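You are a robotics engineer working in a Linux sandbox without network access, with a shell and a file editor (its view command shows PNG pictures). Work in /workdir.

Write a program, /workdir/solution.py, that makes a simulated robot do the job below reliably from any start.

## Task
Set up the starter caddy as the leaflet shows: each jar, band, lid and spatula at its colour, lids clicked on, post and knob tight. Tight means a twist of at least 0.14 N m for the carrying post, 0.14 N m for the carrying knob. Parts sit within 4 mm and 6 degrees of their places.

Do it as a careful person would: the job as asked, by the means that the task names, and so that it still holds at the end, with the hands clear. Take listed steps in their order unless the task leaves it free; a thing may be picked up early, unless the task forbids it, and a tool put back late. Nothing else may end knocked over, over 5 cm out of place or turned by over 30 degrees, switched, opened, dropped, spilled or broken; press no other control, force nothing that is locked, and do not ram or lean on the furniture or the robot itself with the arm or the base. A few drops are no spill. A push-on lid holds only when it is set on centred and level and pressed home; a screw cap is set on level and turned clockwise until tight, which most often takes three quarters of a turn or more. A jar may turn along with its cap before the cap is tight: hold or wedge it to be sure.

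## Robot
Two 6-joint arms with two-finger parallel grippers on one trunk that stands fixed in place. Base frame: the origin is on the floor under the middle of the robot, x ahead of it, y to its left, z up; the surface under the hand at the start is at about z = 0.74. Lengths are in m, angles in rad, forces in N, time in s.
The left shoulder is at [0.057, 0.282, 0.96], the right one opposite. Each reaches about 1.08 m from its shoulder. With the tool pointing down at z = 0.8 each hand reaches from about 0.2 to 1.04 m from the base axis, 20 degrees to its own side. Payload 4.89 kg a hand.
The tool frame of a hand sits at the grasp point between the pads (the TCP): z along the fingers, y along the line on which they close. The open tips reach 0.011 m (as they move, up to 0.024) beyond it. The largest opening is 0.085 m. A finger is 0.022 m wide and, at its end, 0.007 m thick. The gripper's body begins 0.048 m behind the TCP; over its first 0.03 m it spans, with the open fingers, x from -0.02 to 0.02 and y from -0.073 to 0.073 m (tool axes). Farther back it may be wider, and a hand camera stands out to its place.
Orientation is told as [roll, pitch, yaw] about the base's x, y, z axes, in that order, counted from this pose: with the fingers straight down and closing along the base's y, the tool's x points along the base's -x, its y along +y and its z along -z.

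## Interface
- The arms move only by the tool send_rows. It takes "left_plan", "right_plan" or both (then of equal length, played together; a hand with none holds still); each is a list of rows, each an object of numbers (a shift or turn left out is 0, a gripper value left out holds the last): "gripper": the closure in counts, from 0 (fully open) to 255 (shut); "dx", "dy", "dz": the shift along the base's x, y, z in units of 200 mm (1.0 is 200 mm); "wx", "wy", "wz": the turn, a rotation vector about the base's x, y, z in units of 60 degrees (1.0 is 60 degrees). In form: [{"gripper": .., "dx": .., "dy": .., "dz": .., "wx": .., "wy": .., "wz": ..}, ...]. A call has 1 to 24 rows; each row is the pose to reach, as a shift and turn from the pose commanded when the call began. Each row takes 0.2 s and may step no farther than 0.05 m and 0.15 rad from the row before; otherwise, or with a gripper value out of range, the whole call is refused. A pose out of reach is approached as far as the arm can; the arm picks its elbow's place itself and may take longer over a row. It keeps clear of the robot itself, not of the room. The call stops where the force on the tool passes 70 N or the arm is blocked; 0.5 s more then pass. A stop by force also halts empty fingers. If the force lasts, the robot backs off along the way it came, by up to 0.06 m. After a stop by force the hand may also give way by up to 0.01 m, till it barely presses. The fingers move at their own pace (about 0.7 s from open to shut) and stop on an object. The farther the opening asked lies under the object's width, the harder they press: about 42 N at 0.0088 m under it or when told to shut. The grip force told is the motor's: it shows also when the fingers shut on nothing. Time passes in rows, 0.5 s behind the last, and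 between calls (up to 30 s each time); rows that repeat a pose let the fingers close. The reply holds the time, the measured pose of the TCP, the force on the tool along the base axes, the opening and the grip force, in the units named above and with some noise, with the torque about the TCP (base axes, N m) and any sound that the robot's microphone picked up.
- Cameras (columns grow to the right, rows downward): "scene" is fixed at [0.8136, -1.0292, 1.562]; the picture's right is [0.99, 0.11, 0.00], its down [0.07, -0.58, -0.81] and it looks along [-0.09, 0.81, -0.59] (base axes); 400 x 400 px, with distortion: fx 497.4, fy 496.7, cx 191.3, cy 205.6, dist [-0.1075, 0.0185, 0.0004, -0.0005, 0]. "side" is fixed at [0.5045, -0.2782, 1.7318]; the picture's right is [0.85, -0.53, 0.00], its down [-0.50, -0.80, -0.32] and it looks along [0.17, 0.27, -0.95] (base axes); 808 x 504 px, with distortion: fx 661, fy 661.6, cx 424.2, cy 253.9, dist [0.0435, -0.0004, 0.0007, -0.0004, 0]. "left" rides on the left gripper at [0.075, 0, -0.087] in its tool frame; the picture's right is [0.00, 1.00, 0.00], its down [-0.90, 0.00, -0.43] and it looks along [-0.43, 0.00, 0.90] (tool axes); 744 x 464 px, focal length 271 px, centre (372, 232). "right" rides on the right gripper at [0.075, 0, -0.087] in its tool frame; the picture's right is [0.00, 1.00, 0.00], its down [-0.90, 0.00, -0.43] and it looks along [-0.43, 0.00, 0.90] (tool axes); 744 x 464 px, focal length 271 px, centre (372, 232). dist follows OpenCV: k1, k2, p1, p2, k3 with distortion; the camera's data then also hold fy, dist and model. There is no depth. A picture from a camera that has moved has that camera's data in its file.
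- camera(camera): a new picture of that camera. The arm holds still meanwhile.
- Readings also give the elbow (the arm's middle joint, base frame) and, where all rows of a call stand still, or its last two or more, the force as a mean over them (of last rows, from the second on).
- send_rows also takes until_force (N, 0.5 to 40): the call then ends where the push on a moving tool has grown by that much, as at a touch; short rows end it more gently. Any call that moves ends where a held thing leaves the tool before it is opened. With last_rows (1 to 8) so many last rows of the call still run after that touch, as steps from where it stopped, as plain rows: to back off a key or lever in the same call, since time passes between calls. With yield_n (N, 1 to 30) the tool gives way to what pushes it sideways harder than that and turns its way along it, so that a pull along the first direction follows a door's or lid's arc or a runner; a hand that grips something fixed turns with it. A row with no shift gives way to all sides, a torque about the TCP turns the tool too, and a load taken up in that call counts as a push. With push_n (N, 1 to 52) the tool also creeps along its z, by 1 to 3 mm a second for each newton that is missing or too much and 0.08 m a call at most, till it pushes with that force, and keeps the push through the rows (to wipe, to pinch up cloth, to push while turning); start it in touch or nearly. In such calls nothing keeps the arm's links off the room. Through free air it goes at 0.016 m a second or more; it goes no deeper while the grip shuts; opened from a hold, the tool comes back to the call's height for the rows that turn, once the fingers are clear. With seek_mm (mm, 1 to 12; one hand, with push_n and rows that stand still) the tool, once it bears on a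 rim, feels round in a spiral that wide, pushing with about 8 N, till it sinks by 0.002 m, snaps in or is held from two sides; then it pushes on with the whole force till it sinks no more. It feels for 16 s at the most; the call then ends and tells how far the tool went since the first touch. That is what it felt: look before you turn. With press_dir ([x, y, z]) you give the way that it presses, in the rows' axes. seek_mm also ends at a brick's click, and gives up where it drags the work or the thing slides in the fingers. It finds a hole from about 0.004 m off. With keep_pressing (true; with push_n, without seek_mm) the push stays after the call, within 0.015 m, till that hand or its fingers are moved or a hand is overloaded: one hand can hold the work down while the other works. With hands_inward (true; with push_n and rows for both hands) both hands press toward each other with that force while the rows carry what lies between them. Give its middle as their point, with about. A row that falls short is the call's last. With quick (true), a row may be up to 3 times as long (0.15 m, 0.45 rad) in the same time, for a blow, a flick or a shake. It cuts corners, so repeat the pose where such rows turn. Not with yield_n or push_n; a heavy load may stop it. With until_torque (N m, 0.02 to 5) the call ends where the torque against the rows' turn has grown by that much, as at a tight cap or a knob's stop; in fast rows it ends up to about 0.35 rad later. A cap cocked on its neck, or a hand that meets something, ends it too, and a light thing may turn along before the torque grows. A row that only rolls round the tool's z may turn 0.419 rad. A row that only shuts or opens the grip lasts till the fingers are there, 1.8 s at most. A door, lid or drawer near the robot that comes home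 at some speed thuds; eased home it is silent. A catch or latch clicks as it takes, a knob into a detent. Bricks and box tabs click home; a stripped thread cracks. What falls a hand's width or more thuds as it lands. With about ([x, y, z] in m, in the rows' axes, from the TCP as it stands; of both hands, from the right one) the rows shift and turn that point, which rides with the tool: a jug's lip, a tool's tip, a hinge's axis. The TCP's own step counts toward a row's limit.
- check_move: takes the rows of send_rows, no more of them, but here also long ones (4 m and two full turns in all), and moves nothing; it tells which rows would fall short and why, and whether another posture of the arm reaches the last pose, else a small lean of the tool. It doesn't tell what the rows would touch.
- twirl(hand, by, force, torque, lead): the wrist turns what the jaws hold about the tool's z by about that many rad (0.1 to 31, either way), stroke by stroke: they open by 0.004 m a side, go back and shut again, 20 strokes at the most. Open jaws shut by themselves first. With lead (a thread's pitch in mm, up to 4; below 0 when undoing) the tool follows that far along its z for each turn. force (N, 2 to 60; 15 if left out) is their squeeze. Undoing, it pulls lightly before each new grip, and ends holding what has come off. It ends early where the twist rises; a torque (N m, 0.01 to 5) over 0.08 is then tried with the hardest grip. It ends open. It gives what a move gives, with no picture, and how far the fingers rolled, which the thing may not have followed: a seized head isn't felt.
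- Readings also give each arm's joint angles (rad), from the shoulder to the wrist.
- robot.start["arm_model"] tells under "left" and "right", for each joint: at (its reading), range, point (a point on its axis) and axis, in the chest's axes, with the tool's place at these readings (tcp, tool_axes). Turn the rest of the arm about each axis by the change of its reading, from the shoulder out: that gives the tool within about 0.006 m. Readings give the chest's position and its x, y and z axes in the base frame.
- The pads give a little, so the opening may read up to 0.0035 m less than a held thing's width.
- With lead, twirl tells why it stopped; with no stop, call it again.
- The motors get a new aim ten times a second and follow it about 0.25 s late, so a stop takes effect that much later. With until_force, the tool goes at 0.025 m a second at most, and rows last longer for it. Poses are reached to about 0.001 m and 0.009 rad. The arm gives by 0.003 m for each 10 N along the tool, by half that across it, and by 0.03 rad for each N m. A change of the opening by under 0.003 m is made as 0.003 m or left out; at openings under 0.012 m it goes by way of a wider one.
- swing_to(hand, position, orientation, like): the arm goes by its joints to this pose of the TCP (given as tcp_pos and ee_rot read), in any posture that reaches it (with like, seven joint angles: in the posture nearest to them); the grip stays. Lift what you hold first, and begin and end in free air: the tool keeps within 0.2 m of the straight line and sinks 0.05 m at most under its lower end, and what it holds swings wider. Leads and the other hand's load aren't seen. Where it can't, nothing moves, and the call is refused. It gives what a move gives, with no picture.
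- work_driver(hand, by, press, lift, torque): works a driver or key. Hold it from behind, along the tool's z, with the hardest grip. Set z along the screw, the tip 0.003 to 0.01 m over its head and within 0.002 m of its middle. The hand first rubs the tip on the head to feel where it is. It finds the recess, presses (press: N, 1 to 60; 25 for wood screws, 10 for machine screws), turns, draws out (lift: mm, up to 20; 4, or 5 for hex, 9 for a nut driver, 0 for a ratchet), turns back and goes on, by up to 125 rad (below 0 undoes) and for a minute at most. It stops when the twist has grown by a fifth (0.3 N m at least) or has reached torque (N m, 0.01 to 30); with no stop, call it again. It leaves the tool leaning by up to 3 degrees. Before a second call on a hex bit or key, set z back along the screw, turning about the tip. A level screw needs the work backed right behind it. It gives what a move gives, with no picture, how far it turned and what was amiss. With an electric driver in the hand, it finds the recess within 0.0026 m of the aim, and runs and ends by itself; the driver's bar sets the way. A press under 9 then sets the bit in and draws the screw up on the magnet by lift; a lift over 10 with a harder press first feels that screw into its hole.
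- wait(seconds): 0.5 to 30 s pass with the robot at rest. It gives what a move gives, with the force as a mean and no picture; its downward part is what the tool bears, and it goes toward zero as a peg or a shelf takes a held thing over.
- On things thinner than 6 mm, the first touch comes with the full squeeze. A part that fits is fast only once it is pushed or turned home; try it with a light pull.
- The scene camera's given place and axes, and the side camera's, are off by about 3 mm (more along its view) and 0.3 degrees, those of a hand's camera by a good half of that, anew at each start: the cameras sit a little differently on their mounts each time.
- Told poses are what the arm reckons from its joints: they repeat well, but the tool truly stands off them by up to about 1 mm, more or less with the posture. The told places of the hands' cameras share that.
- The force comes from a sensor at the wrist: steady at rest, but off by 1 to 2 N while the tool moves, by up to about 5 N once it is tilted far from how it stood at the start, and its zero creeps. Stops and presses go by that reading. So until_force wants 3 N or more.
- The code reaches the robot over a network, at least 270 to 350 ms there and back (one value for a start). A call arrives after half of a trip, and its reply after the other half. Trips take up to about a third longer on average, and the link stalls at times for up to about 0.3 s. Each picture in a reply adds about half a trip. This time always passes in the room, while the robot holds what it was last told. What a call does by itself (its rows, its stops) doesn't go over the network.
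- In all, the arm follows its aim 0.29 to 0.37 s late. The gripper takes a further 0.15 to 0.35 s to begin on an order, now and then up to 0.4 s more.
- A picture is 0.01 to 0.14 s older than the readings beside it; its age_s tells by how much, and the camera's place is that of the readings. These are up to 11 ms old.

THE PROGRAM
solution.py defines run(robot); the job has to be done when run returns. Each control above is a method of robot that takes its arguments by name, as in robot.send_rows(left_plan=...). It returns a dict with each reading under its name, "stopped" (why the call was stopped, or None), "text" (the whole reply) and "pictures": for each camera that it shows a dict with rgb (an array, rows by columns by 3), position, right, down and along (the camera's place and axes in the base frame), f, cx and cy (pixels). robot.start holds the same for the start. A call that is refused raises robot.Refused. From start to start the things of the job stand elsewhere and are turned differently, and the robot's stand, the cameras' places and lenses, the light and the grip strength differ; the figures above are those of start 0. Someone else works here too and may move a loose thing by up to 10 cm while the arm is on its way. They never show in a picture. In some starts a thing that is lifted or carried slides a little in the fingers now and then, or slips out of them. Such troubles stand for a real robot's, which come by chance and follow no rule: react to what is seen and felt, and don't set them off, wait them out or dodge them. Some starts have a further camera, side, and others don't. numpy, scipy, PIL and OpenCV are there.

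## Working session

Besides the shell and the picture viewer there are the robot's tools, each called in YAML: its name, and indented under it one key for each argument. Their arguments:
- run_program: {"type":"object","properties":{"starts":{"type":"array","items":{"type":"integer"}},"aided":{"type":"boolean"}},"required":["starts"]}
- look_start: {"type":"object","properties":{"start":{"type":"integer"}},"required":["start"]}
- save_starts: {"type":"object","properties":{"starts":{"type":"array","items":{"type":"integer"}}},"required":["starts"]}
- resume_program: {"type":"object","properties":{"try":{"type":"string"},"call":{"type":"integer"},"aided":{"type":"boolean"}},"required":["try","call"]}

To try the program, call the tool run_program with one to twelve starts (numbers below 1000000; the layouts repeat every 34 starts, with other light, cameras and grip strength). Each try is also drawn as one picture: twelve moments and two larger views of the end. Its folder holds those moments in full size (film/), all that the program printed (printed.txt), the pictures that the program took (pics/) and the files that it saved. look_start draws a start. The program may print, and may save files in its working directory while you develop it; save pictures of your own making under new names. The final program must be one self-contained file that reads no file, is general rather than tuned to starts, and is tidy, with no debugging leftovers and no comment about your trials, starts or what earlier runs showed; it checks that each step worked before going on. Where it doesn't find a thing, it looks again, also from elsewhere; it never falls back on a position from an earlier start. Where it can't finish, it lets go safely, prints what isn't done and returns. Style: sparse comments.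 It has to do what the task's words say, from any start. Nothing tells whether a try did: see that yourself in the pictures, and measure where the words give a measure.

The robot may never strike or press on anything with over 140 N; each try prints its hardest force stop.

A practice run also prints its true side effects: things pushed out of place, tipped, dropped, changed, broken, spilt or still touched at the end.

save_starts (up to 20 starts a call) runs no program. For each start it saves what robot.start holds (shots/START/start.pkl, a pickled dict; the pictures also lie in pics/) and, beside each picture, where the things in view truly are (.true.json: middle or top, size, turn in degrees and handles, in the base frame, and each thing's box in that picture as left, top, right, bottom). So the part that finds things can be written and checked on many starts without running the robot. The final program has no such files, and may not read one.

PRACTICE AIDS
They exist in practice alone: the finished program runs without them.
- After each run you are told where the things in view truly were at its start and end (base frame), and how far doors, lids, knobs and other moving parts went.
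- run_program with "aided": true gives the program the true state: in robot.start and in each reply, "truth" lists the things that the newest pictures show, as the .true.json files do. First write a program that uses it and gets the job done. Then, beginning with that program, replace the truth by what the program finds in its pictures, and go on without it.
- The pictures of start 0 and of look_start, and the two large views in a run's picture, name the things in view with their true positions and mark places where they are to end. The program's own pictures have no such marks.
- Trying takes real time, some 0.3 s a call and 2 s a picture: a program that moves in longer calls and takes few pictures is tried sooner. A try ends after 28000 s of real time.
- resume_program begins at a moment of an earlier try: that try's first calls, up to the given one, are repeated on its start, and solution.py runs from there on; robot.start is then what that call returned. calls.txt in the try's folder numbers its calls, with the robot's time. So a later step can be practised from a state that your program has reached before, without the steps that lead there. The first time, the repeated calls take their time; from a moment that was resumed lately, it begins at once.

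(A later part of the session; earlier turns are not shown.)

```bash
cd /workdir; cat src/40_world.py src/50_arm.py
```

```text
# ---------------------------------------------------------------- what stands where

STICKS = ("post", "spatula", "pen", "thermometer")
THREAD_TURNS, PITCH = {"post": 3, "knob": 6}, 1.25 * MM
HOVER = 0.012
LIKELY, SURE, CERTAIN = 0.33, 0.45, 0.56


def tilt_of(pose):
    return np.arccos(np.clip(pose.R[..., 2, 2], -1, 1))


def upright(pose):
    return tilt_of(pose) < 9 * DEG


def turns_of(part):
    """The turns about its axis in which a part looks different."""
    return np.arange(-90, 90, 6) * DEG if part.kind == "spatula" else np.zeros(1)


def lying(part, spot, yaw):
    """The pose of a part that lies on its side on the table, with its middle over a spot."""
    slope, height = (9.3 * DEG, 0.0103) if part.kind == "thermometer" else (0, part.solids[0][0])
    axes = spin(yaw) @ turn((math.pi / 2 - slope) * Y) @ spin(math.pi / 2)
    return Pose(vec(*spot[:2], TABLE + height) - part.height / 2 * axes[:, 2], axes)


def laid_flat(part, pose):
    return lying(part, pose.apply(part.height / 2 * Z), heading(pose.R[:, 2]))


def lies_flat(part, pose, within):
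    flat, ends = laid_flat(part, pose), np.outer((0, part.height), Z)
    return length(flat.apply(ends) - pose.apply(ends)).max() < within


class Seat:
    """Where a part's foot goes on the base, and how far it sinks in to get there."""

    def __init__(self, at, floor, mouth):
        self.place, self.depth = vec(*at, floor), mouth - floor


class World:
    def __init__(self):
        self.base, self.rack = make_base(), make_rack()
        self.post, self.knob, self.pen, self.thermometer = make_post(), make_knob(), make_pen(), make_thermometer()
        self.jars, self.bands, self.lids, self.spatulas = (
            [make(colour) for colour in COLOURS] for make in (make_jar, make_band, make_lid, make_spatula))
        self.steps = [[self.post], [self.knob], self.jars, self.bands, self.lids, self.spatulas, [self.pen, self.thermometer]]
        self.parts = sum(self.steps, [])
        self.scenery, self.seated, self.homes, self.last_seen = [], {}, {}, {}
        self.heard = ""
        self.seats = {self.post: Seat((0, 0), 0.0315, 0.0405), self.knob: Seat((0, 0), 0.1608, 0.1655),
                      self.pen: Seat(PEN_HOLE, FLOOR_OF_HOLES, BASE_TOP),
                      self.thermometer: Seat(THERMOMETER_HOLE, FLOOR_OF_HOLES, BASE_TOP)}
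        self.needs = {self.knob: self.post}
        for colour, jar, band, lid, spatula in zip(COLOURS, self.jars, self.bands, self.lids, self.spatulas):
            well = CORNERS[colour] * WELL
            self.seats[jar] = Seat(well, FLOOR_OF_WELLS, BASE_TOP)
            self.seats[band] = Seat(well, FLOOR_OF_WELLS + 0.04, FLOOR_OF_WELLS + 0.078)
            self.seats[lid] = Seat(well, FLOOR_OF_WELLS + 0.0663, FLOOR_OF_WELLS + 0.078)
            self.seats[spatula] = Seat(CORNERS[colour] * SPATULA_HOLE, FLOOR_OF_HOLES, BASE_TOP)
            self.needs.update({band: jar, lid: band})

    def goal(self, part):
        return self.base.pose @ Pose(self.seats[part].place)

    def in_place(self, part):
        local = self.goal(part).inverse() @ part.pose
        if not -0.004 - THREAD_TURNS.get(part.kind, 0) * PITCH < local.p[2] < 0.004:
            return False
        off = np.abs(local.apply(part.height / 2 * Z)[:2])
        if part is self.thermometer:
            # It leans as far as its square hole lets it, which is too far only toward a corner.
            return off.min() < 1.7 * MM and off.max() < 5.5 * MM
        return length(off) < 0.004 and tilt_of(local) < 6 * DEG and (part.kind != "spatula" or abs(local.R[1, 0]) < math.sin(5 * DEG))

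    def put(self, part, pose):
        part.pose = pose
        self.homes.setdefault(part, pose)
        self.seated.pop(part, None)
        if self.in_place(part):
            self.seated[part] = self.base.pose.inverse() @ pose

    def lose(self, part):
        if part.pose:
            self.last_seen[part] = part.middle
        self.seated.pop(part, None)
        if part is not self.base:
            part.pose = None

    def set_base(self, pose):
        self.base.pose = pose
        for part, local in self.seated.items():
            part.pose = pose @ local

    def things(self, skip=()):
        return [thing for thing in [self.base, self.rack, *self.parts, *self.scenery] if thing.pose and thing not in skip]

    def loose(self, skip=()):
        return [part for part in self.parts if part.pose and part not in self.seated and part not in skip]

    def distance(self, points, skip=(), within=0.1):
        """How far each point is from the nearest thing, up to `within`."""
        flat = points.reshape(-1, 3)
        best = np.broadcast_to(within, points.shape[:-1]).flatten()
        low, high = (flat - best[:, None]).min(0, initial=9), (flat + best[:, None]).max(0, initial=-9)
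        for thing in self.things(skip):
            if (thing.pose.p + thing.extent > low).all() and (thing.pose.p - thing.extent < high).all():
                near = np.flatnonzero(length(flat - thing.pose.p) < thing.extent + best)
                best[near] = np.minimum(best[near], thing.distance(flat[near]))
        return best.reshape(points.shape[:-1])

    def gap(self, part, poses, skip=()):
        """The distance between other things and a part at each of the poses."""
        spheres = part.spheres()
        return (self.distance(poses.apply(spheres[:, :3]), (part, *skip), 0.05) - spheres[:, 3]).min(-1)

    def floor(self, points):
        """The height of the table, base or rack at these points."""
        level = points * (1, 1, 0) + (TABLE + 0.01) * Z
        return TABLE + np.maximum(BASE_TOP * (self.base.distance(level) < 0.006), RACK_TOP * (self.rack.distance(level) < 0.006))

    def lift_for(self, part):
        """How far a part has to rise to be clear of what it stands in or beside."""
        lifts = np.arange(HOVER, 0.075, 0.002)
        return lifts[np.minimum(self.gap(part, part.pose.shifted(np.outer(lifts, Z))), 0.009).argmax()]

    def neighbour(self, part, within):
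        """The loose part that is nearest to this one as it is lifted."""
        spheres = part.spheres()
        points = part.pose.shifted(0.005 * Z).apply(spheres[:, :3])
        gaps = {other: (other.distance(points) - spheres[:, 3]).min() for other in self.loose((part,))}
        return min((other for other in gaps if gaps[other] < within), key=gaps.get, default=None)

    def resting_places(self, part):
        """Poses, each with its depth, in which a part can be left for a new grasp."""
        if part in self.homes and self.rack.distance(self.homes[part].p + MM * Z) < 0:
            yield self.homes[part], RACK_TOP - FLOOR_OF_HOLES
        hull = cv2.convexHull(np.float32([home.p[:2] for home in self.homes.values()]))
        cells = np.array([cell for cell in grid(*WORK_AREA, 0.015).reshape(-1, 3)
                          if cv2.pointPolygonTest(hull, tuple(map(float, cell[:2])), True) > 0.015]).reshape(-1, 3)
        room = self.distance(cells + 0.01 * Z, (part,), 0.15)
        for _ in range(4 if len(cells) else 0):
            spot = cells[room.argmax()]
            room[length(cells - spot) < 0.1] = 0
            poses = [Pose(spot)] if part.kind in ("post", "knob", "jar", "band", "lid") else []
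            if not poses or part.pose.R[2, 2] < -0.3:
                poses += [lying(part, spot, yaw) for yaw in math.pi * spaced(8)]
            yield from ((pose, 0.0) for pose in poses if self.gap(part, pose) > 0.012)

    def places_to_look(self, part):
        """Where a part was last seen, then spots all over the table in order of their distance from there."""
        known = np.array([pose.p for pose in (self.base.pose, self.rack.pose, *self.homes.values())])
        first = self.last_seen.get(part, known[0]) * (1, 1, 0) + TABLE * Z
        cells = grid(*WORK_AREA, 0.2).reshape(-1, 3)
        cells = cells[(length(cells[:, None] - known).min(1) < 0.15) & (self.distance(cells + 0.1 * Z, self.parts) > 0)]
        spots = np.vstack([first, cells[np.argsort(length(cells - first))]])
        return spots + np.outer(self.floor(spots) - TABLE + 0.015, Z)

    def hiding(self, *skip):
        """A test for points that other things hide from an eye."""
        def hidden(points, eye):
            steps = np.minimum.outer(np.arange(0.004, 0.2, 0.006), length(eye - points))
            return (self.distance(points + steps[..., None] * unit(eye - points), (*skip, *self.bands), 0.01) < 0.0015).any(0)
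        return hidden

    def vacant(self, part, margin=0.002):
        return lambda places: self.distance(places, (part,), 0.05) > margin

    def rivals(self, part):
        """Things that could be taken for this part."""
        rivals = [other for other in self.things((part,)) if other.clue and other.clue[0] == part.clue[0]] + self.scenery
        if part.colour:
            rivals.append(make_box(self.base.pose @ Pose((*CORNERS[part.colour] * LABEL, BASE_TOP)), LABEL_SIZE, 0))
        return rivals + [self.rack] * (part.clue[0] == "brown")

    def refine(self, part, pose, views, spread=None):
        """Fits a part to the pictures, as far as the way it rests leaves it free."""
        if spread is None and upright(pose):
            lean = 0.04 if part is self.thermometer else 0.005 * (part.kind in STICKS)
            spread = vec(0.003, 0.003, 0, lean, lean, 0.05 * (part.kind == "spatula"))
        elif spread is None and lies_flat(part, pose, 0.2 * MM):
            spread = vec(0.003, 0.003, 0, 0, 0, 0.05)
        pivot = pose if upright(pose) else Pose(pose.apply(part.height / 2 * Z))
        return fit(part.outlines, pose, seeing(views, pose.apply(np.outer((0, 0.5, 1), Z) * part.height)),
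                   vec(0.003, 0.003, 0.001, 0.03, 0.03, 0.05) if spread is None else spread, self.hiding(part), pivot)

    def refit(self, part, starts, views, spread=None):
        """The best fit from these poses and from those that could be mistaken for the last."""
        last = starts[-1]
        if part.kind in STICKS and not upright(last):
            starts = starts + [last.shifted(by * MM * radial(heading(last.R[:, 2]))) for by in (-10, -5, 5, 10)]
        elif part.kind == "spatula":
            starts = starts + [best_of(part.outlines, around(last, 2 * MM, MM, turns_of(part)), views, 1.5 * MM)[0]]
        elif part is self.thermometer:
            ways = np.array(list(itertools.product((-1, 0, 1), (-1, 0, 1), (0,)))) @ self.base.pose.R.T
            starts = starts + [Pose(last.p, align(last.R[:, 2], Z + 0.085 * way) @ last.R) for way in ways]
        fits = [self.refine(part, start, views, spread) for start in starts]
        return max(fits, key=lambda row: row[1] - 0.1 * (abs(turn_between(starts[0].R, row[0].R)[2]) > 8 * DEG))

    def merit(self, part, pose, views, unseen=0.13):
        lying = part is self.thermometer and pose.p[2] < TABLE + 0.02 and not upright(pose)
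        outlines = [outline for outline in part.outlines if outline.exact or outline.filled] + (STEM_ON_TABLE if lying else [])
        gap = (1.5 if part.kind in STICKS else 2.5) * MM
        return likeness(outlines, Pose.stack([pose]), views, gap, self.hiding(part), unseen)[0]

    def holes(self, part):
        """Every pose in which the part could stand in or on something made for its kind."""
        if part.kind in ("band", "lid"):
            height = self.seats[part].place[2] - FLOOR_OF_WELLS
            return [jar.pose @ Pose(height * Z) for jar in self.jars if jar.pose]
        sunk = THREAD_TURNS.get(part.kind, 0) * PITCH
        return [self.goal(other).shifted(-down * Z) for other in self.parts if other.kind == part.kind for down in {0, sunk}]

    def in_rack(self, part, views, turns=(0.0,)):
        slots = self.rack.pose.apply(grid((-0.002, -0.14), (0.002, 0.14), 2 * MM, FLOOR_OF_HOLES).reshape(-1, 3))
        others = [other.pose.p for other in self.things((part, self.rack))]
        free = slots[length(slots[:, None] - others).min(1) > 0.025]
        return best_of(part.outlines, crossed(free, spin(np.array(turns)) @ self.rack.pose.R), views, 2 * MM)

    def search(self, part, views, area):
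        """The pose of a part that agrees best with the pictures, and how well."""
        def room(points):
            return self.distance(points, (part,), 0.03)

        cleared = [view.without(self.rivals(part)) for view in views]
        seats = self.holes(part) + ([self.in_rack(part, views, turns_of(part)[::5])[0]] if part.kind in STICKS else [])
        natural = [best_of(part.outlines, around(pose, 2 * MM, MM, turns_of(part)), views)[0] for pose in seats if pose]
        if part.kind in ("post", "knob", "jar", "band", "lid"):
            natural += [find_standing(part, cleared, area, self.vacant(part), TABLE + up)[0] for up in (0, BASE_TOP)]
        if part is self.thermometer:
            natural += find_stems(part, [view.without(self.things((part,))) for view in views], area, room)[:3]
        odd = find_anyhow(part, cleared, area, room) if np.prod(area[1] - area[0]) < 0.3 else []
        # Loose parts may have been knocked aside, so they rule out a place only if they could be taken for this one.
        may_overlap = [self.base, self.rack, self.post] + self.jars * (part.kind != "jar")
        may_overlap += [other for other in self.loose() if part.colour and other.colour != part.colour]
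        found = [(0.0, None)]
        for pose, odds in [(pose, 1.0) for pose in natural if pose] + [(pose, 0.9) for pose in odd]:
            pose, quality = self.refine(part, pose, views, None if odds == 1 else np.repeat((0.003, 0.04), 3))
            if odds < 1 and part.kind in STICKS and lies_flat(part, pose, 0.008):
                (pose, quality), odds = self.refine(part, laid_flat(part, pose), views), 1.0
            odds *= ramp(unrest(part, Pose.stack([pose]), room)[0], 0.015, 0.004)
            odds *= ramp(self.gap(part, pose, may_overlap), -0.01, -0.003)
            found.append((odds * self.merit(part, pose, views) ** 0.7 * quality ** 0.3, pose))
            dbg('      cand', len(found), round(odds, 2), round(self.merit(part, pose, views), 2), round(quality, 2), mm(pose.p), round(tilt_of(pose) / DEG))  #DBG
        score, pose = max(found, key=lambda row: row[0])
        if part.kind in STICKS and pose and not upright(pose):
            pose = self.refit(part, [pose], views)[0]
        if part.kind == "band" and pose and pose.R[2, 2] < 0:
            pose = pose @ Pose(part.height * Z, DOWN)
        return pose, score

    def follow(self, part, views):
        """Finds a standing part that has been moved a little way. True if it was found."""
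        pose, score = find_standing(part, views, square(part.pose.p, 0.13), self.vacant(part, 0.6 * part.radius))
        if score > SURE:
            self.put(part, self.refine(part, pose, views)[0])
        return score > SURE

    def check_loose(self, views, found):
        """Notices standing parts that are no longer where they were, or that the part just found has fallen against."""
        for part in self.loose((found,)):
            if part.kind not in STICKS and upright(part.pose):
                points = part.pose.apply(part.spheres()[:, :3])
                if not upright(found.pose) and found.distance(points).min() < 0.03:
                    self.follow(part, views)
                    continue
                clear = [view for view in views if view.open_at(view.project(points)).all()
                         and not self.hiding(part)(points, view.pose.p).any()]
                if clear and best_of(part.outlines, around(part.pose, 6 * MM, 2 * MM), clear)[1] < 0.15:
                    dbg('    missing', part.name)  #DBG
                    self.follow(part, views)

    def find_rack(self, views):
        """Finds the rack under the row of spatulas; its x axis points away from the base."""
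        turns = spin(np.arange(0, 180, 45) * DEG)
        feet = [find_standing(part, views, WORK_AREA, self.vacant(part), TABLE + FLOOR_OF_HOLES, turns) for part in self.spatulas]
        feet = np.array([pose.p - FLOOR_OF_HOLES * Z for pose, score in feet if score > LIKELY]).reshape(-1, 3)
        row = max((feet[length(np.cross(feet - a, unit(b - a))) < 0.01] for a, b in itertools.combinations(feet, 2)), key=len, default=())
        if len(row) < 3:
            return
        middle = row.mean(0)
        axes = spin(heading(np.linalg.svd(row - middle)[2][0]) - math.pi / 2)
        if (middle - self.base.pose.p) @ axes[:, 0] < 0:
            axes = spin(math.pi) @ axes
        along = (row - middle) @ axes[:, 1]
        places = Pose(middle, axes).apply(grid((-0.004, along.max() - 0.14), (0.004, along.min() + 0.14), 2 * MM, 0).reshape(-1, 3))
        pose, score = best_of(self.rack.outlines, crossed(places, spin(vec(-1.5, 0, 1.5) * DEG) @ axes), views)
        dbg('rack', len(row), round(score, 2))  #DBG
        if score > 0.2:
            self.rack.pose, _ = self.refine(self.rack, pose, views, ON_TABLE)
            self.fence_off(views)

    def fence_off(self, views):
        """Keeps the arms off the wall behind the leaflet and off the other kit, a row of things that ends in a green cup."""
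        rack, cup = self.rack.pose, make_cup()
        cup.pose, score = find_standing(cup, views, square(rack.apply((0.12, 0.1, 0)), 0.085))
        level = rack.inverse().apply(cup.pose.p)[1] if score > LIKELY else None
        first, last = (-0.28, 0.17) if level is None else (level - 0.285, level - 0.02)
        back = rack.inverse().apply(self.scenery[0].pose.apply(0.1515 * Y))[1]
        self.scenery += [make_box(rack @ Pose((back + math.copysign(0.55, back)) * Y), (1.5, 0.5), 1.5),
                         make_box(rack @ Pose((0.16, (first + last) / 2, 0)), (0.102, (last - first) / 2), 0.07)] + [cup] * int(score > LIKELY)
        dbg('cup', round(score, 2), round(last, 3))  #DBG

    def find_parts(self, views):
        for part in [*self.spatulas, self.post, self.pen]:
            pose, score = self.in_rack(part, views)
            dbg('found', part.name, round(score, 2))  #DBG
            if score > SURE:
                self.put(part, self.refine(part, pose, views, ON_TABLE * (1, 1, 0, 0, 0, 0))[0])
        for part in [*self.jars, *self.bands, *self.lids, self.knob]:
            vacant = self.vacant(part, 0.6 * part.radius)
            pose, score = find_standing(part, views, WORK_AREA, lambda at: vacant(at) & (self.rack.pose.inverse().apply(at)[:, 0] < 0))
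            dbg('found', part.name, round(score, 2))  #DBG
            if score > LIKELY:
                self.put(part, self.refine(part, pose, views)[0])


# ---------------------------------------------------------------- moving an arm

FULL_OPENING = 0.0852
TIGHT = 0.25
VIA_HEIGHTS = (0, 0.012, 0.035, 0.06, 0.09, 0.12, 0.16, 0.2, 0.26)


def between(start, goal, yaw, shares):
    """Poses from start to goal that turn by `yaw` about the vertical and swing no more than they must."""
    swing = turn_between(np.eye(3), align(goal.R[2], start.R[2]))
    return Pose(start.p + np.outer(shares, goal.p - start.p), spin(yaw * shares) @ start.R @ turn(np.outer(shares, swing)))


def least_yaw(start, goal):
    return turn_between(start.R @ align(goal.R[2], start.R[2]), goal.R)[2]


def steps(start, goal, yaw, shift, angle):
    turning = abs(yaw) + math.acos(min(1, start.R[2] @ goal.R[2]))
    return max(1, math.ceil(length(goal.p - start.p) / shift), math.ceil(turning / angle))


class Arm:
    def __init__(self, robot, name, world):
        self.robot, self.name, self.world = robot, name, world
        self.links = Links(robot.start, name)
        self.rest = Pose((0.42, 0.44 * self.links.side, 1.1), DOWN)
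        self.other_arm = np.vstack([self.rest.p + 0.05 * Z, self.links.solve(self.rest)[3][::2]]) * (1, -1, 1)
        self.mount, self.whites = np.zeros(6), []
        self.held = self.in_hand = None
        self.held_width, self.failures = FULL_OPENING, []
        # The read position is off by a steady amount from the one that goes with the pictures.
        self.bias = (camera_pose(robot.start["pictures"][name]) @ CAMERA.inverse()).p - robot.start[f"{name}_tcp_pos"]
        self.read(robot.start)
        self.aim = self.tool

    @property
    def resting(self):
        return length(self.aim.p - self.rest.p) < 0.01

    def read(self, reply):
        self.reply = reply
        self.tool = Pose(reply[f"{self.name}_tcp_pos"] + self.bias,
                         Rotation.from_euler("xyz", reply[f"{self.name}_ee_rot"]).as_matrix() @ DOWN)
        self.opening = float(np.clip(reply[f"{self.name}_gripper_width"], 0, FULL_OPENING))
        self.world.heard += "".join(line for line in reply["text"].splitlines() if line.startswith("heard"))
        if self.held:
            self.held.pose = self.tool @ self.in_hand
            if "left the tool" in (reply["stopped"] or "") or self.opening < self.held_width - min(0.005, self.held_width / 2):
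                part, self.held, self.aim = self.held, None, self.tool
                raise Lost(part, "slipped out of the fingers")

    def ask(self, control, **arguments):
        try:
            return control(**arguments)
        except self.robot.Refused as refusal:
            raise Trouble(f"the robot refused: {refusal}")

    def note_held(self, pose):
        """Takes note of where the held part is now."""
        self.held.pose, self.in_hand = pose, self.tool.inverse() @ pose

    def picture(self):
        picture = self.ask(self.robot.camera, camera=self.name)["pictures"][self.name]
        read, self.tool = self.tool, camera_pose(picture) @ CAMERA.inverse()
        self.bias += 0.4 * np.clip(self.tool.p - read.p, -MM, MM)
        if self.held:
            self.held.pose = self.tool @ self.in_hand
        return View(picture, self)

    def twirl(self, angle):
        """Screws on what is between the fingers. True if it has come tight."""
        self.read(self.ask(self.robot.twirl, hand=self.name, by=angle, force=20, torque=TIGHT, lead=PITCH / MM))
        self.aim = self.tool
        dbg('  twirl', round(self.reply['time']), mm(self.tool.p), said(self.reply))  #DBG
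        return "rose to the torque" in (self.reply["stopped"] or "")

    def send(self, poses, opening=None, **options):
        """Plays rows through these poses. True if it ran to their end."""
        rows = []
        for pose in poses:
            values = [*(pose.p - self.aim.p) / 0.2, *turn_between(self.aim.R, pose.R) / (60 * DEG)]
            rows.append(dict(zip(("dx", "dy", "dz", "wx", "wy", "wz"), map(float, values))))
            if opening is not None:
                rows[-1]["gripper"] = int(np.clip(round(255 * (1 - opening / FULL_OPENING)), 0, 255))
        self.read(self.ask(self.robot.send_rows, **{f"{self.name}_plan": rows}, **options))
        miss, twist = self.tool.p - poses[-1].p, turn_between(poses[-1].R, self.tool.R)
        arrived = not self.reply["stopped"] and length(miss) < 0.004 and length(twist) < 0.04
        self.aim = Pose(poses[-1].p + 0.2 * miss, turn(0.2 * twist) @ poses[-1].R) if arrived else self.tool
        return arrived

    def grip(self, opening):
        self.send([self.aim], opening)

    def move(self, goal, yaw=None, opening=None, pause=2, again=True):
        """Goes straight to a pose through free air and stays for `pause` rows."""
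        yaw = least_yaw(self.aim, goal) if yaw is None else yaw
        count = steps(self.aim, goal, yaw, *((0.025, 0.11) if self.held else (0.04, 0.14)))
        shares = np.arange(1, count + 1) / count
        if count > 1:
            shares = np.concatenate([[0.4], np.arange(1, count), [count - 0.35, count]]) / count
        shares = np.concatenate([shares, np.ones(pause)])
        poses = between(self.aim, goal, yaw, shares)
        for rows in np.array_split(np.arange(len(shares)), math.ceil(len(shares) / 24)):
            if not self.send([poses[k] for k in rows], opening):
                if self.reply["stopped"] or not again:
                    raise Trouble(f"the {self.name} arm fell short: {self.reply['stopped'] or 'out of reach'}")
                left = yaw * (1 - shares[rows[-1]])
                return self.move(goal, left + wrap(least_yaw(self.aim, goal) - left), opening, pause, False)

    def shift(self, by, pause=1):
        self.move(self.aim.shifted(by), pause=pause)

    def feel(self, by, force=4, step=0.002):
        """Moves by a shift till something is touched. True if it was."""
        count = math.ceil(length(by) / step)
        for rows in np.array_split(np.arange(1, count + 1), math.ceil(count / 24)):
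            if not self.send([self.aim.shifted(by * (k - rows[0] + 1) / count) for k in rows], until_force=force):
                return True
        return False

    def settle(self, point, goal, axes=(1, 1, 0)):
        """Brings a point that rides with the tool onto the goal, as nearly as the joints' steps allow."""
        for enough in (0.3, 0.35, 0.4, 0.5, 0.6, 0.7):
            miss = (goal - self.tool.apply(point)) * axes
            if length(miss) < enough * MM:
                break
            self.shift(miss * (1 if length(miss) > 1.5 * MM else 0.75))

    def clearance(self, tools, opening, skip=(), load=None, slack=0.0):
        """The least gap to the room at each tool pose; -1 where the arm cannot stand so, given `slack` on its limits."""
        spare, roll, bend, links = self.links.solve(tools)
        gap = np.full(len(spare), -1.0)
        able = (spare > 0.008 - slack) & (spare < 0.55 + slack) & (np.abs(roll) < 2.85 + 20 * slack) & (bend < 1.08 + 15 * slack)
        able &= (tools.p[:, 0] > 0.25 - slack) & (self.links.side * tools.p[:, 1] > 0.08 - slack - 0.7 * tools.p[:, 0])
        if able.any():
            hand = hand_spheres(opening)
            hand[PADS:, 3] += 0.003
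            hand = np.vstack([hand, np.zeros((0, 4)) if load is None else load])
            points = np.concatenate([tools[able].apply(hand[:, :3]), links[able]], 1)
            radii = np.concatenate([hand[:, 3], Links.RADII + 0.01])
            room = self.world.distance(points, skip, radii + 0.03)
            room = np.minimum(room, 4 * (points[..., 2] - TABLE - radii) + radii)
            room = np.minimum(room, length(points[..., None, :] - self.other_arm).min(-1) - 0.09)
            gap[able] = (room - radii).min(1)
        return gap

    def load(self):
        if self.held:
            spheres = self.held.spheres()
            return np.column_stack([self.in_hand.apply(spheres[:, :3]), spheres[:, 3]])

    def route(self, start, goal, opening, margin=0.018):
        """The shortest clear way, as legs of (pose, yaw), by way of a point near each end."""
        skip, load = (self.held,), self.load()
        _, rolls, _, _ = self.links.solve(Pose.stack([start, goal]))
        yaw = least_yaw(start, goal)
        wanted = wrap(heading(goal.p - self.links.shoulder) - heading(start.p - self.links.shoulder)) - (rolls[1] - rolls[0])
        yaw += 2 * math.pi * round((wanted - yaw) / (2 * math.pi))
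        ends = np.clip(self.clearance(Pose.stack([start, goal]), opening, skip, load, 1) - 0.003, (-0.05, -0.006), 0.006)

        def blocked(first, last, turning):
            count = steps(first, last, turning, 0.012, 0.1)
            poses = between(first, last, turning, np.arange(1, count + 1) / count)
            needed = np.minimum(*(gap + 0.25 * length((poses.p - end.p)[:, :2]) for gap, end in zip(ends, (start, goal))))
            lack = np.minimum(needed, margin) - self.clearance(poses, opening, skip, load, 0.005)
            return poses.p[lack.argmax()] if lack.max() > 0 else None

        aside = np.vstack([np.zeros(3), 0.045 * radial(math.pi * spaced(8)), 0.12 * radial(math.pi * spaced(12)),
                           0.22 * radial(math.pi * spaced(8))])
        offsets = np.array([side + up * Z for side in aside for up in VIA_HEIGHTS])
        vias = [end.shifted(offsets) for end in (start, goal)]
        vias = [via[(self.clearance(via, opening, skip, load) >= margin) | (length(offsets) == 0)] for via in vias]
        first, last = vias[0].p, vias[1].p
        cost = (length(first - start.p)[:, None] + length(first[:, None] - last) + length(last - goal.p)
                + 0.4 * length((first - start.p)[:, None, :2]) + 0.4 * length((last - goal.p)[:, :2])
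                + (2.0 if self.held else 0.3) * np.maximum(first[:, None, 2], last[:, 2]))
        leaves = functools.cache(lambda k: blocked(start, vias[0][k], 0) is None)
        arrives = functools.cache(lambda k: blocked(vias[1][k], goal, 0) is None)
        for _ in range(500):
            a, b = np.unravel_index(cost.argmin(), cost.shape)
            if not np.isfinite(cost[a, b]):
                break
            if not leaves(a):
                cost[a] = np.inf
            elif not arrives(b):
                cost[:, b] = np.inf
            elif (spot := blocked(vias[0][a], vias[1][b], yaw)) is None:
                return [(vias[0][a], 0), (vias[1][b], yaw), (goal, 0)]
            else:
                line, offset = last - first[:, None], spot - first[:, None]
                nearest = line * np.clip(dot(offset, line) / (dot(line, line) + 1e-9), 0, 1)[..., None]
                cost += 0.3 * ramp(length(nearest - offset), 0.02, 0)
                cost[a, b] = np.inf
        return None

    def travel(self, goal, opening=None):
        widest = max(self.opening, opening or 0)
        legs = self.route(self.aim, goal, widest) or self.route(self.aim, goal, widest, 0.008)
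        if not legs:
            raise Trouble(f"no clear way for the {self.name} arm")
        for pose, yaw in legs:
            if length(pose.p - self.aim.p) > 0.002 or abs(yaw) > 0.005 or length(turn_between(self.aim.R, pose.R)) > 0.012:
                self.move(pose, yaw + wrap(least_yaw(self.aim, pose) - yaw), opening, 2 * (length(pose.p - goal.p) < 0.002))
        if opening is not None and abs(self.opening - opening) > 0.002:
            self.grip(opening)
```

```bash
cd /workdir; cat src/60_grasp.py src/90_debug.py
```

```text
# ---------------------------------------------------------------- choosing a grasp

ALL_ROUND = np.arange(0, 360, 10) * DEG
STEEPEST = 55 * DEG


class Hold:
    """Where the pads go: the width and height there, how far the tips reach past it, and the way flat faces look."""

    def __init__(self, width, height, past, facing=None, cost=0.0):
        self.width, self.height, self.past, self.facing, self.cost = width, height, past, facing, cost


HOLDS = {"post": [Hold(0.022, 0.106, 0.016), Hold(0.022, 0.06, 0.008, cost=2)],
         "knob": [Hold(0.034, 0.012, 0.008)],
         "jar": [Hold(0.048, 0.064, 0.011), Hold(0.0525, 0.025, 0.008, cost=3)],
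         "band": [Hold(0.058, 0.007, 0.0045)],
         "lid": [Hold(0.055, 0.008, 0.005)],
         "spatula": [Hold(0.006, 0.117, 0.012, 0.0), Hold(0.021, 0.117, 0.012, math.pi / 2, 0.5), Hold(0.011, 0.06, 0.006, cost=4)],
         "pen": [Hold(0.014, 0.11, 0.014), Hold(0.013, 0.05, 0.006, cost=2)],
         "thermometer": [Hold(0.036, 0.105, 0.007), Hold(0.005, 0.078, 0.005, cost=2), Hold(0.005, 0.066, 0.005, cost=3)]}
FINGERTIPS = Hold(0.02, 0.02, 0.0)


def backed(part, pose, tools, width, share=1.0):
    """The tool poses drawn back along the fingers till these are clear of the part."""
    back = np.clip(tip_reach(width) - top_in(tools, part, pose) + 0.03, 0.045, 0.1)
    return tools @ Pose(np.multiply.outer(-share * back, Z))


def rate(arm, part, pose, tools, width, opening, lift, slack=0.0):
    """The cost of each tool pose for taking or leaving a part at a pose: coming, going and `lift` upward."""
    lean = math.pi - tilt_of(tools)
    gap = np.where(lean < STEEPEST + 30 * slack, 1.0, -1.0)
    for checked, wide in ((tools, width), (tools, opening), (backed(part, pose, tools, width), opening),
                          (backed(part, pose, tools, width, 0.5), opening),
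                          (tools.shifted(lift * Z), width), (tools.shifted(lift / 2 * Z), width)):
        live = gap > 0.001
        if live.any():
            gap[live] = np.minimum(gap[live], arm.clearance(checked[live], wide, (part,), slack=slack))
    spare, roll, bend, _ = arm.links.solve(tools.shifted(lift * Z))
    cost = (2.5 * ramp(gap, 0.011, 0.001) ** 2 + 0.6 * ramp(spare, 0.05, 0.008) + 0.05 * roll ** 2
            + 0.5 * ramp(bend, 35 * DEG, 62 * DEG) + 0.25 * (lean / (20 * DEG)) ** 2 + 0.15 * (lean > 2 * DEG))
    if part.kind == "thermometer":
        cost += 0.8 * upright(pose) * np.abs(np.sin(2 * heading(tools.R[..., 1] @ arm.world.base.pose.R)))
    return np.where(gap > 0.001, cost, np.inf), roll


class Ways:
    """The ways in which one arm can take a part at one hold, as tool poses in the part's frame with their costs."""

    def __init__(self, arm, part, hold, gap, leans):
        self.arm, self.part, self.hold = arm, part, hold
        self.opening = min(FULL_OPENING, hold.width + 2 * gap)
        up = part.pose.R[2]
        spins = ALL_ROUND + heading(up) if hold.facing is None else vec(0, math.pi) + hold.facing
        spins, leans = (a.ravel() for a in np.meshgrid(spins, leans))
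        axes = pointing(spins, leans)
        possible = (up @ axes[:, :, 2].T < -math.cos(STEEPEST)) & (np.abs(up @ axes[:, :, 1].T) < 0.75)
        axes, leans = axes[possible], leans[possible]
        tools, rise, enough = self._above_floor(axes)
        hand = hand_spheres(hold.width)
        enough &= (part.distance((part.pose @ tools).apply(hand[:, :3])) - hand[:, 3]).min(1) > -0.002
        tools, leans, rise = tools[enough], leans[enough], rise[enough]
        targets = part.pose @ tools
        cost, rolls = rate(arm, part, part.pose, targets, hold.width, self.opening, arm.world.lift_for(part))
        for failed in arm.failures:
            cost += 3 * ramp(length((targets.R - failed.R).reshape(-1, 9)) + 20 * length(targets.p - failed.p), 1.3, 0.3)
        hides = (leans < -DEG) * (4.0 if part.kind == "thermometer" else 0.4)
        cost += hold.cost + hides + 100 * rise + 4 * (tools.R[:, :, 1] @ up) ** 2 + 0.5 * (gap < 0.008) + 0.15 * arm.resting
        order = np.argsort(cost)[:np.isfinite(cost).sum()]
        self.tools, self.leans, self.rolls, self.costs = tools[order], leans[order], rolls[order], cost[order]

    def _above_floor(self, axes):
        """Tool poses at the hold, raised where a pad's corner would meet the floor, and whether they still hold."""
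        hold, pose = self.hold, self.part.pose
        centre, up = pose.apply(hold.height * Z), pose.R[2] @ axes
        across = (hold.width / 2 + 0.004) * axes[:, :, 1] @ pose.R.T
        free = centre[2] - np.maximum(self.arm.world.floor(centre + across), self.arm.world.floor(centre - across))
        corner = -up[:, 2] * hold.past + np.abs(up[:, 0]) * 0.011
        steep = length(up[:, ::2])
        rise = np.maximum(0, corner + np.abs(up[:, 1]) * (self.opening / 2 + 0.007) + 0.002 - free) / steep
        shift = rise[:, None] * unit(up * (1, 0, 1)) - (tip_reach(hold.width) - hold.past) * Z
        return Pose(hold.height * Z, axes) @ Pose(shift), rise, corner / steep - rise > 0.003 - 0.18 * hold.width

    def plan(self, goal=None, depth=0.0, spins=ALL_ROUND):
        """The cheapest of them that also allows leaving the part at a goal, turned about its axis by one of `spins`."""
        if goal is None or not len(self.costs):
            return Plan(self, 0, self.costs[0]) if len(self.costs) else None
        rows = np.unique(self.leans, return_index=True)[1] if len(spins) > 2 else np.arange(len(self.costs))
        rows, spins = (a.ravel() for a in np.meshgrid(rows, spins))
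        poses = goal @ Pose(np.zeros(3), spin(spins))
        cost, rolls = rate(self.arm, self.part, poses, poses @ self.tools[rows], self.hold.width, self.hold.width + 0.01, depth + HOVER)
        cost += self.costs[rows] + 0.08 * np.abs(rolls - self.rolls[rows])
        return Plan(self, rows[cost.argmin()], cost.min(), goal, depth) if np.isfinite(cost.min()) else None


class Plan:
    """One way to take a part, and where to leave it."""

    def __init__(self, ways, row, cost, goal=None, depth=0.0):
        self.arm, self.part, self.hold, self.opening = ways.arm, ways.part, ways.hold, ways.opening
        self.tool, self.lean, self.cost, self.goal, self.depth = ways.tools[row], ways.leans[row], cost, goal, depth
        self.halfway, self.origin = False, None

    @property
    def target(self):
        return self.part.pose @ self.tool

    @property
    def approach(self):
        return backed(self.part, self.part.pose, self.target, self.hold.width)


def cheapest(plans):
    return min(filter(None, plans), key=lambda plan: plan.cost, default=None)


def ways_to_take(arms, part):
    holds = [hold for hold in HOLDS[part.kind] if hold.cost < 1 or not upright(part.pose)]
    leans = np.arange(-180, 180, 7.5 if upright(part.pose) else 3.75) * DEG
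    return [Ways(arm, part, hold, gap, leans) for arm in arms for hold in holds for gap in (0.009, 0.005)]


def spins_in_seat(part):
    return vec(0, math.pi) if part.kind == "spatula" else ALL_ROUND


def plan_to_seat(world, ways):
    return cheapest(way.plan(world.goal(way.part), world.seats[way.part].depth, spins_in_seat(way.part)) for way in ways)


def plan_to_carry(arms, world, part, aside=False):
    """The best way to bring a part to its seat, or else to a place where it can be taken better."""
    ways, now = ways_to_take(arms, part), part.pose
    best = None if aside else plan_to_seat(world, ways)
    if best and (best.cost < 6 or upright(now)):
        return best
    halfway = [cheapest(way.plan(pose, depth) for way in ways) for pose, depth in world.resting_places(part)]
    for plan in sorted(filter(None, halfway), key=lambda plan: plan.cost)[:16]:
        if best and plan.cost + 5.5 > best.cost:
            break
        part.pose = plan.goal
        then = plan_to_seat(world, ways_to_take(arms, part))
        part.pose = now
        if then or aside or plan.goal.R[2, 2] > now.R[2, 2] + 0.6:
            plan.halfway, plan.cost = True, plan.cost + 2 + (then.cost if then else 12)
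            best = cheapest([best, plan])
    return best


def plan_looks(arms, world, spot, count, back):
    """An arm and its tool poses that show a spot well from different sides, from about `back` away."""
    yaws, leans, backs = (a.ravel() for a in np.meshgrid(ALL_ROUND[::2], np.arange(-15, 46, 15) * DEG, back * vec(1, 1.3, 1.7)))
    tools = Pose(spot, pointing(yaws, leans)) @ Pose(np.outer(-backs, Z))
    eyes = (tools @ CAMERA).p
    hidden = world.hiding()(spot + 0.03 * np.vstack([np.zeros(3), radial(math.pi * spaced(6))]), eyes[:, None])
    shown, options = (1.15 - hidden.mean(1)) * np.sqrt(back / backs) * (tools.p[:, 2] > TABLE + 0.11), []
    for arm in arms:
        roll = arm.links.solve(tools)[1]
        worth, total, rows = shown * (arm.clearance(tools, FULL_OPENING) > 0.02) * (1 - 0.04 * roll ** 2), 0, []
        while len(rows) < count and worth.max() > 0:
            rows.append(worth.argmax())
            total += worth.max()
            worth = worth * ramp(length(unit(eyes - spot) - unit(eyes[rows[-1]] - spot)), 0, 0.7)
        rows.sort(key=lambda row: roll[row] * (-1 if arm.links.solve(arm.aim)[1] > 0 else 1))
        options.append((total * (0.85 if arm.resting else 1), arm, [tools[row] for row in rows]))
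    return max(options, key=lambda row: row[0])[1:]


import pickle, traceback, time as _time
_LOG, _JOB = [], []
def dbg(*a):
    with open('log.txt', 'a') as f: print(*a, file=f)
def mm(v): return np.round(np.asarray(v) * 1e3, 1).tolist()
def said(r): return [l for l in r['text'].split('\n') if not l.startswith(('time', 'left_', 'right_', 'chest', 'left joints', 'right joints'))]
def _state(world):
    return dict(parts={p.name: (p.pose.p, p.pose.R) for p in [world.base, world.rack] + world.parts if p.pose},
                scenery=[(q.pose.p, q.pose.R) for q in world.scenery if q.kind == 'leaflet'], seated=[p.name for p in world.seated],
                boxes=[(q.pose.p, q.pose.R, q.solids) for q in world.scenery if q.kind != 'leaflet'])
def dump(world): pickle.dump(_state(world), open('world.pkl', 'wb'))
_picture = Arm.picture
def _pic(self):
    class Spy:
        def camera(_, camera):
            Spy.r = robot.camera(camera=camera); return Spy.r
    robot, self.robot = self.robot, Spy()
    try: v = _picture(self)
    finally: self.robot = robot
    r = Spy.r
    _LOG.append(dict(tag='', arm=self.name, tool=(self.tool.p, self.tool.R), opening=self.opening, mount=self.mount.copy(), time=self.reply['time'],
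                     cam={k: x for k, x in r['pictures'][self.name].items() if k != 'rgb'}, truth=r.get('truth'), world=_state(self.world),
                     held=self.held and self.held.name, in_hand=self.held and (self.in_hand.p, self.in_hand.R)))
    v.entry = _LOG[-1]; v.index = len(_LOG) - 1
    return v
Arm.picture = _pic
def note(tag, view, part=None): view.entry['tag'] = tag + (' ' + part.name if part else '')
_NAMES = {'jar': 'starter jar', 'band': 'level band', 'spatula': 'jar spatula', 'lid': 'jar lid', 'pen': 'marker pen', 'thermometer': 'long thermometer', 'post': 'post', 'knob': 'knob'}
def off(part, pose, views):
    if not pose: return ''
    c = pose.apply(part.height / 2 * Z)
    T = [t for v in views for t in v.entry['truth'] or [] if _NAMES[part.kind] in t['name'] and length(np.array(t['centre']) - c) < 0.03]
    if not T: return ''
    t = min(T, key=lambda t: length(np.array(t['centre']) - c))
    return f"TRUE-est {mm(np.array(t['centre']) - c)} tilt {t['tilt']}"
_read = Arm.read
def _rd(self, reply):
    s = [l for l in said(reply) if l.strip()] if 'text' in reply and reply is not self.robot.start else []
    if any('heard' in l or 'left the tool' in l or 'reach' in l or 'blocked' in l for l in s): dbg('    !', round(reply['time']), self.name, [l[:110] for l in s])
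    _read(self, reply)
Arm.read = _rd
_run = run
def run(robot):
    t = _time.process_time()
    try: _run(robot)
    except Exception: dbg(traceback.format_exc()); print(traceback.format_exc()[-300:])
    finally: pickle.dump(_LOG, open('log.pkl', 'wb')); dbg('cpu', round(_time.process_time() - t))
```

```bash
cd /workdir; sed -n 1,270p src/70_job.py
```

```text
# ---------------------------------------------------------------- the job

SURVEY = {"left": ((0.48, 0.25, 0, 0), (0.70, 0.28, 0, 0), (0.76, 0.08, -15, 15)),
          "right": ((0.48, -0.12, 0, 0), (0.70, -0.25, 0, 0), (0.80, -0.12, 15, 15))}
ON_BASE = vec(0.004, 0.004, 0, 0, 0, 0.02)
TRIES, DEAD_ENDS, TIME_LIMIT = 7, 3, 4200


def probing_pattern(step, stretch):
    """Offsets to try, nearest first; they reach farthest along x, the camera's line of sight."""
    cells = [vec(a + b % 2 / 2, b * 0.87, 0) * step for a in range(-6, 7) for b in range(-2, 3)]
    return [np.zeros(3)] + sorted(cells, key=lambda cell: math.hypot(cell[0] / stretch, cell[1]))[:25]


class Job:
    def __init__(self, robot):
        self.world = World()
        self.arms = [Arm(robot, name, self.world) for name in SURVEY]
        self.fast, self.reasons, self.dead_ends, self.plan = set(), {}, [], None
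        self.deadline = robot.start["time"] + TIME_LIMIT

    def mind_the_time(self):
        if max(arm.reply["time"] for arm in self.arms) > self.deadline:
            raise GiveUp("the work is taking too long")

    def use(self, arm):
        for other in self.arms:
            if other is not arm and not other.resting:
                other.travel(other.rest)
        return arm

    # ---- looking

    def pictures_from(self, arm, poses):
        views = []
        for pose in poses:
            with contextlib.suppress(Trouble):
                self.use(arm).travel(pose, FULL_OPENING)
                views.append(arm.picture())
                note('look', views[-1])  #DBG
        if len(views) < len(poses): dbg('  LOOKS SKIPPED', len(poses) - len(views))  #DBG
        return views

    def look_at(self, spot, count=3, back=0.2):
        return self.pictures_from(*plan_looks(self.arms, self.world, spot, count, back))

    def calibrate_cameras(self):
        base, views = self.world.base, []
        for arm in self.arms[::-1]:
            outward = heading(base.pose.p - arm.links.shoulder)
            own = self.pictures_from(arm, [Pose(base.pose.p + height * Z, pointing(outward + yaw * DEG))
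                                           for yaw, height in ((-120, 0.24), (-40, 0.18), (40, 0.24), (120, 0.18))])
            if len(own) > 1:
                base.pose = calibrate(arm, base.outlines, base.pose, own)
            for v in own: note('calib', v)  #DBG
            dbg('calib', arm.name, mm(arm.mount), mm(base.pose.p))  #DBG
            views += own
        return views

    def survey(self):
        world, views = self.world, []
        for nearer, aside in ((0, 0), (0.05, 0.06), (0.05, -0.06)):
            for arm in self.arms:
                views += self.pictures_from(arm, [Pose((x - nearer, y + aside, 1.1), pointing(yaw * DEG + 8 * aside, lean * DEG))
                                                  for x, y, yaw, lean in SURVEY[arm.name]])
            world.base.pose, score = find_base(world.base, views)
            world.scenery = find_leaflets(views)
            dbg('base', round(score, 2), 'leaflets', len(world.scenery))  #DBG
            if score > 0.25 and world.scenery:
                views += self.calibrate_cameras()
                world.find_rack(views)
                if world.rack.pose:
                    break
        else:
            raise GiveUp("the base, the rack and the leaflet were not all found")
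        world.find_parts(views)
        for part in world.parts:
            if not part.pose:
                pose, score = world.search(part, views, WORK_AREA)
                dbg('guess', part.name, round(score, 2), pose and mm(pose.p))  #DBG
                world.last_seen[part] = pose.apply(part.height / 2 * Z) if pose else world.rack.pose.p
                self.attempt(part, self.locate)
        dump(world)  #DBG

    def locate(self, part):
        """Looks for a thing where it was last seen, then ever farther away."""
        world, doubtful = self.world, []
        for spot in world.places_to_look(part):
            self.mind_the_time()
            views = self.look_at(spot)
            if part is world.base:
                pose, score = find_base(part, views)
                if score > 0.25:
                    return world.set_base(fit(part.outlines, pose, views, ON_BASE)[0])
                continue
            pose, score = world.search(part, views, square(spot, 0.17))
            dbg('  locate', part.name, mm(spot), [v.index for v in views], round(score, 2), pose and mm(pose.p))  #DBG
            if score > LIKELY:
                middle = pose.apply(part.height / 2 * Z)
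                views += self.look_at(middle, 2, 0.12)
                pose, score = world.search(part, views, square(middle, 0.08))
                dbg('  close', [v.index for v in views], round(score, 2), pose and mm(pose.p), pose and round(tilt_of(pose) / DEG), off(part, pose, views))  #DBG
                if score > (CERTAIN if part is world.thermometer else SURE):
                    world.put(part, pose)
                    return world.check_loose(views, part)
                doubtful += [(score, pose)] * int(score > SURE)
        if part is world.base:
            raise GiveUp("the base was not found again")
        if not doubtful:
            raise Hopeless(f"the {part.name} was not found")
        world.put(part, max(doubtful, key=lambda row: row[0])[1])

    def sight(self, plan):
        """Measures a part from where the hand waits. True if it is where the plan has it."""
        arm, part, world = plan.arm, plan.part, self.world
        expected, views = part.pose, [arm.picture()]
        note('sight', views[-1], part)  #DBG
        if part.kind in STICKS or not upright(expected):
            beside = arm.aim @ Pose([(0, y, z) for z in (0, -0.025) for y in (0.04, -0.04)])
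            arm.travel(beside[np.minimum(arm.clearance(beside, arm.opening), 0.02).argmax()])
            views.append(arm.picture())
            note('sight2', views[-1], part)  #DBG
        nearby, _ = best_of(part.outlines, around(expected, 6 * MM, 1.5 * MM), views, 2 * MM)
        pose, quality = world.refit(part, [expected, nearby], views)
        merit = world.merit(part, pose, views)
        dbg('  sight', views[0].index, round(merit, 2), round(quality, 2), mm(pose.p - expected.p), 'tilt', mm(pose.R[:2, 2]))  #DBG
        if merit > LIKELY:
            world.put(part, pose)
        elif part.kind in STICKS or not world.follow(part, views):
            raise Lost(part, "is not where it was")
        world.check_loose(views, part)
        ends = np.array([0 * Z, part.height * Z, part.height * Z + 0.03 * X * (part.kind == "spatula")])
        return length(part.pose.apply(ends) - expected.apply(ends)).max() < 0.005

    def measure_hold(self, plan, view, doubt):
        arm, part = plan.arm, plan.part
        pose, quality = fit_held(part, part.pose, view, doubt, self.world.hiding(part), plan.hold.height)
        dbg('  hold', view.index, round(quality, 2), mm((pose.p - part.pose.p) @ view.tool.R), round(length(turn_between(part.pose.R, pose.R)) / DEG, 1), off(part, pose, [view]))  #DBG
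        arm.note_held(pose)

    def measure_base(self, views):
        world, base = self.world, self.world.base
        hidden = world.hiding(base)
        pose, quality = fit(base.outlines, base.pose, views, ON_BASE, hidden)
        if quality < 0.55:
            turned = best_of(base.outlines, around(base.pose, 9 * MM, 3 * MM, np.arange(-30, 31, 1.5) * DEG), views)[0]
            moved = find_base(base, views, square(base.pose.p, 0.13))[0]
            others = [fit(base.outlines, start, views, ON_BASE, hidden) for start in (turned, moved) if start]
            pose, quality = max([(pose, quality)] + others, key=lambda row: row[1])
        dbg('  base', round(quality, 2), mm(pose.p - base.pose.p)[:2], round(turn_between(base.pose.R, pose.R)[2] / DEG, 1))  #DBG
        if quality < 0.4:
            raise Lost(base, "is not where it was")
        world.set_base(pose)

    def confirm(self, part, views):
        """Checks that the pictures show a part in its seat; several pictures also tell how it leans there."""
        world = self.world
        pose, quality = world.refit(part, [part.pose], views, vec(0.001, 0.001, 0.001, 0.02, 0.02, 0.04 * (part.kind == "spatula")))
        merit = world.merit(part, pose, views, unseen=0.5)
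        dbg('  confirm', part.name, views[0].index, round(merit, 2), round(quality, 2), mm(pose.p - part.pose.p), mm(pose.R[:2, 2]), 'mid', mm((world.goal(part).inverse() @ pose).apply(part.height / 2 * Z))[:2], round(heading(world.goal(part).R.T @ pose.R[:, 0]) / DEG) if part.kind == 'spatula' else '', off(part, pose, views))  #DBG
        thorough = len(views) > 2 and part.kind in STICKS and part not in self.fast
        if merit < 0.2 or (thorough and quality < 0.42):
            raise Lost(part, "is not in its seat")
        if thorough:
            world.put(part, pose)
            if part not in world.seated:
                raise Trouble(f"the {part.name} stands askew")

    # ---- handling

    def close_in(self, plan):
        arm, target = plan.arm, plan.target
        arm.travel(plan.approach, plan.opening)
        arm.feel(target.p - arm.aim.p, 6, 0.005)
        if length(arm.tool.p - target.p) > 0.004:
            arm.move(plan.approach)
            raise Lost(plan.part, "was not reached")
        arm.settle(np.zeros(3), target.p, (1, 1, 1))

    def take(self, plan):
        arm, part, hold, world = plan.arm, plan.part, plan.hold, self.world
        lift = world.lift_for(part)
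        self.close_in(plan)
        arm.grip(max(0, hold.width - 0.01))
        dbg('  gripped', mm(arm.opening), arm.reply[arm.name + '_gripper_force'], mm(arm.tool.p - plan.target.p))  #DBG
        if not hold.width - 0.004 < arm.opening < hold.width + 0.002:
            arm.grip(plan.opening)
            arm.move(plan.approach)
            raise Lost(part, "was not between the fingers")
        # The closing fingers centre the part and square it to the pads.
        local, centre = arm.tool.inverse() @ part.pose, hold.height * Z
        axes = align(local.R @ plan.tool.R[:, 1], Y) @ local.R
        arm.in_hand = Pose(local.apply(centre) * (1, 0, 1) - axes @ centre, axes)
        arm.held, arm.held_width, plan.origin = part, arm.opening, (part.pose, max(0, lift - HOVER))
        world.seated.pop(part, None)
        self.fast.discard(part)
        world.heard = ""
        arm.shift(lift * (part.pose.R[:, 2] if upright(part.pose) else Z), 2)
        view = arm.picture()
        note('lifted', view, part)  #DBG
        self.measure_hold(plan, view, 0.002)

    def leaving(self, plan):
        """The tool pose that best sets the held part down at the plan's goal."""
        arm, part, width = plan.arm, plan.part, plan.hold.width
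        spins = ALL_ROUND if plan.halfway else spins_in_seat(part)
        if len(spins) > 2:
            spins = spins + heading(plan.goal.R.T @ part.pose.R[:, 0])
        poses = plan.goal @ Pose(np.zeros(3), spin(spins))
        tools = poses @ arm.in_hand.inverse()
        cost, roll = rate(arm, part, poses, tools, width, width + 0.01, plan.depth + HOVER, 0.004)
        cost += 0.3 * np.abs(roll - arm.links.solve(arm.aim)[1])
        if not np.isfinite(cost.min()):
            raise Trouble(f"the {part.name} cannot be set down as it is held")
        return tools[cost.argmin()]

    def bring_over(self, plan):
        arm, part = plan.arm, plan.part
        slender = part.kind == "thermometer" and plan.depth > 0
        for looked in range(5):
            over = self.leaving(plan).shifted((plan.depth + HOVER + 0.016 * slender) * Z)
            if looked and length(over.p - arm.aim.p) < 0.008 and length(turn_between(arm.aim.R, over.R)) < 2 * DEG:
                if length(turn_between(arm.tool.R, over.R)) > 0.012:
                    arm.move(over, pause=0)
                return
            arm.travel(over)
            view = arm.picture()
            note('over', view, plan.part)  #DBG
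            self.measure_hold(plan, view, 0.0003)
            if not plan.halfway:
                self.measure_base([view])
                plan.goal = self.world.goal(part)
            if slender:
                hole = make_box(plan.goal.shifted(plan.depth * Z), (MM, MM), 0)
                before = part.pose  #DBG
                arm.note_held(swung_to_tip(part.pose, view.without([hole])))
                dbg('  swing', round(turn_between(before.R, part.pose.R) @ arm.tool.R[:, 1] / DEG, 1), off(part, part.pose, [view]))  #DBG
        raise Trouble(f"the {part.name} does not stay still in the fingers")

    def probe(self, plan, offset):
        """Lowers the held part toward its goal, a little to one side. True if it went down all the way."""
        arm, part, depth, place = plan.arm, plan.part, plan.depth, plan.goal.p + offset
        arm.settle(arm.in_hand.p, place + (depth + 0.004) * Z, (1, 1, 1))
        entered = depth - (6 if part.kind in STICKS and depth > 0.012 else 1.5) * MM
        miss = part.pose.p - place  #DBG
        for force in (4, 7, 10):
            touched = arm.feel((place[2] - (0.03 if plan.halfway else 0.014) - part.pose.p[2]) * Z, force, MM)
            height = part.pose.p[2] - place[2]
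            dbg('  probe', mm(offset)[:2], mm(miss)[:2], force, touched, 'height', mm(height), 'of', mm(depth), mm(part.pose.p - place)[:2], arm.reply[arm.name + '_wrist_force'])  #DBG
            if not 1.5 * MM < height < entered:
                break
        if touched and height < (min(8 * MM, depth / 2) if depth > 0.004 else 0.012):
            return True
        arm.shift((0.004 + max(0, depth - height)) * Z, 0)
        if 2 * MM < height - depth < 8 * MM:
            # It hangs lower in the fingers than it seemed to.
            arm.note_held(part.pose.shifted((depth - height) * Z))
        return False

    def release(self, plan, pose):
        arm, part = plan.arm, plan.part
        arm.held = None
        self.world.put(part, pose)
        arm.grip(min(FULL_OPENING, plan.hold.width + 0.01))
        arm.move(backed(part, pose, arm.aim, plan.hold.width))

    def prop(self, plan):
        """Leans the top-heavy thermometer on one wall of its hole; let go upright, it would topple farther, into a corner."""
```

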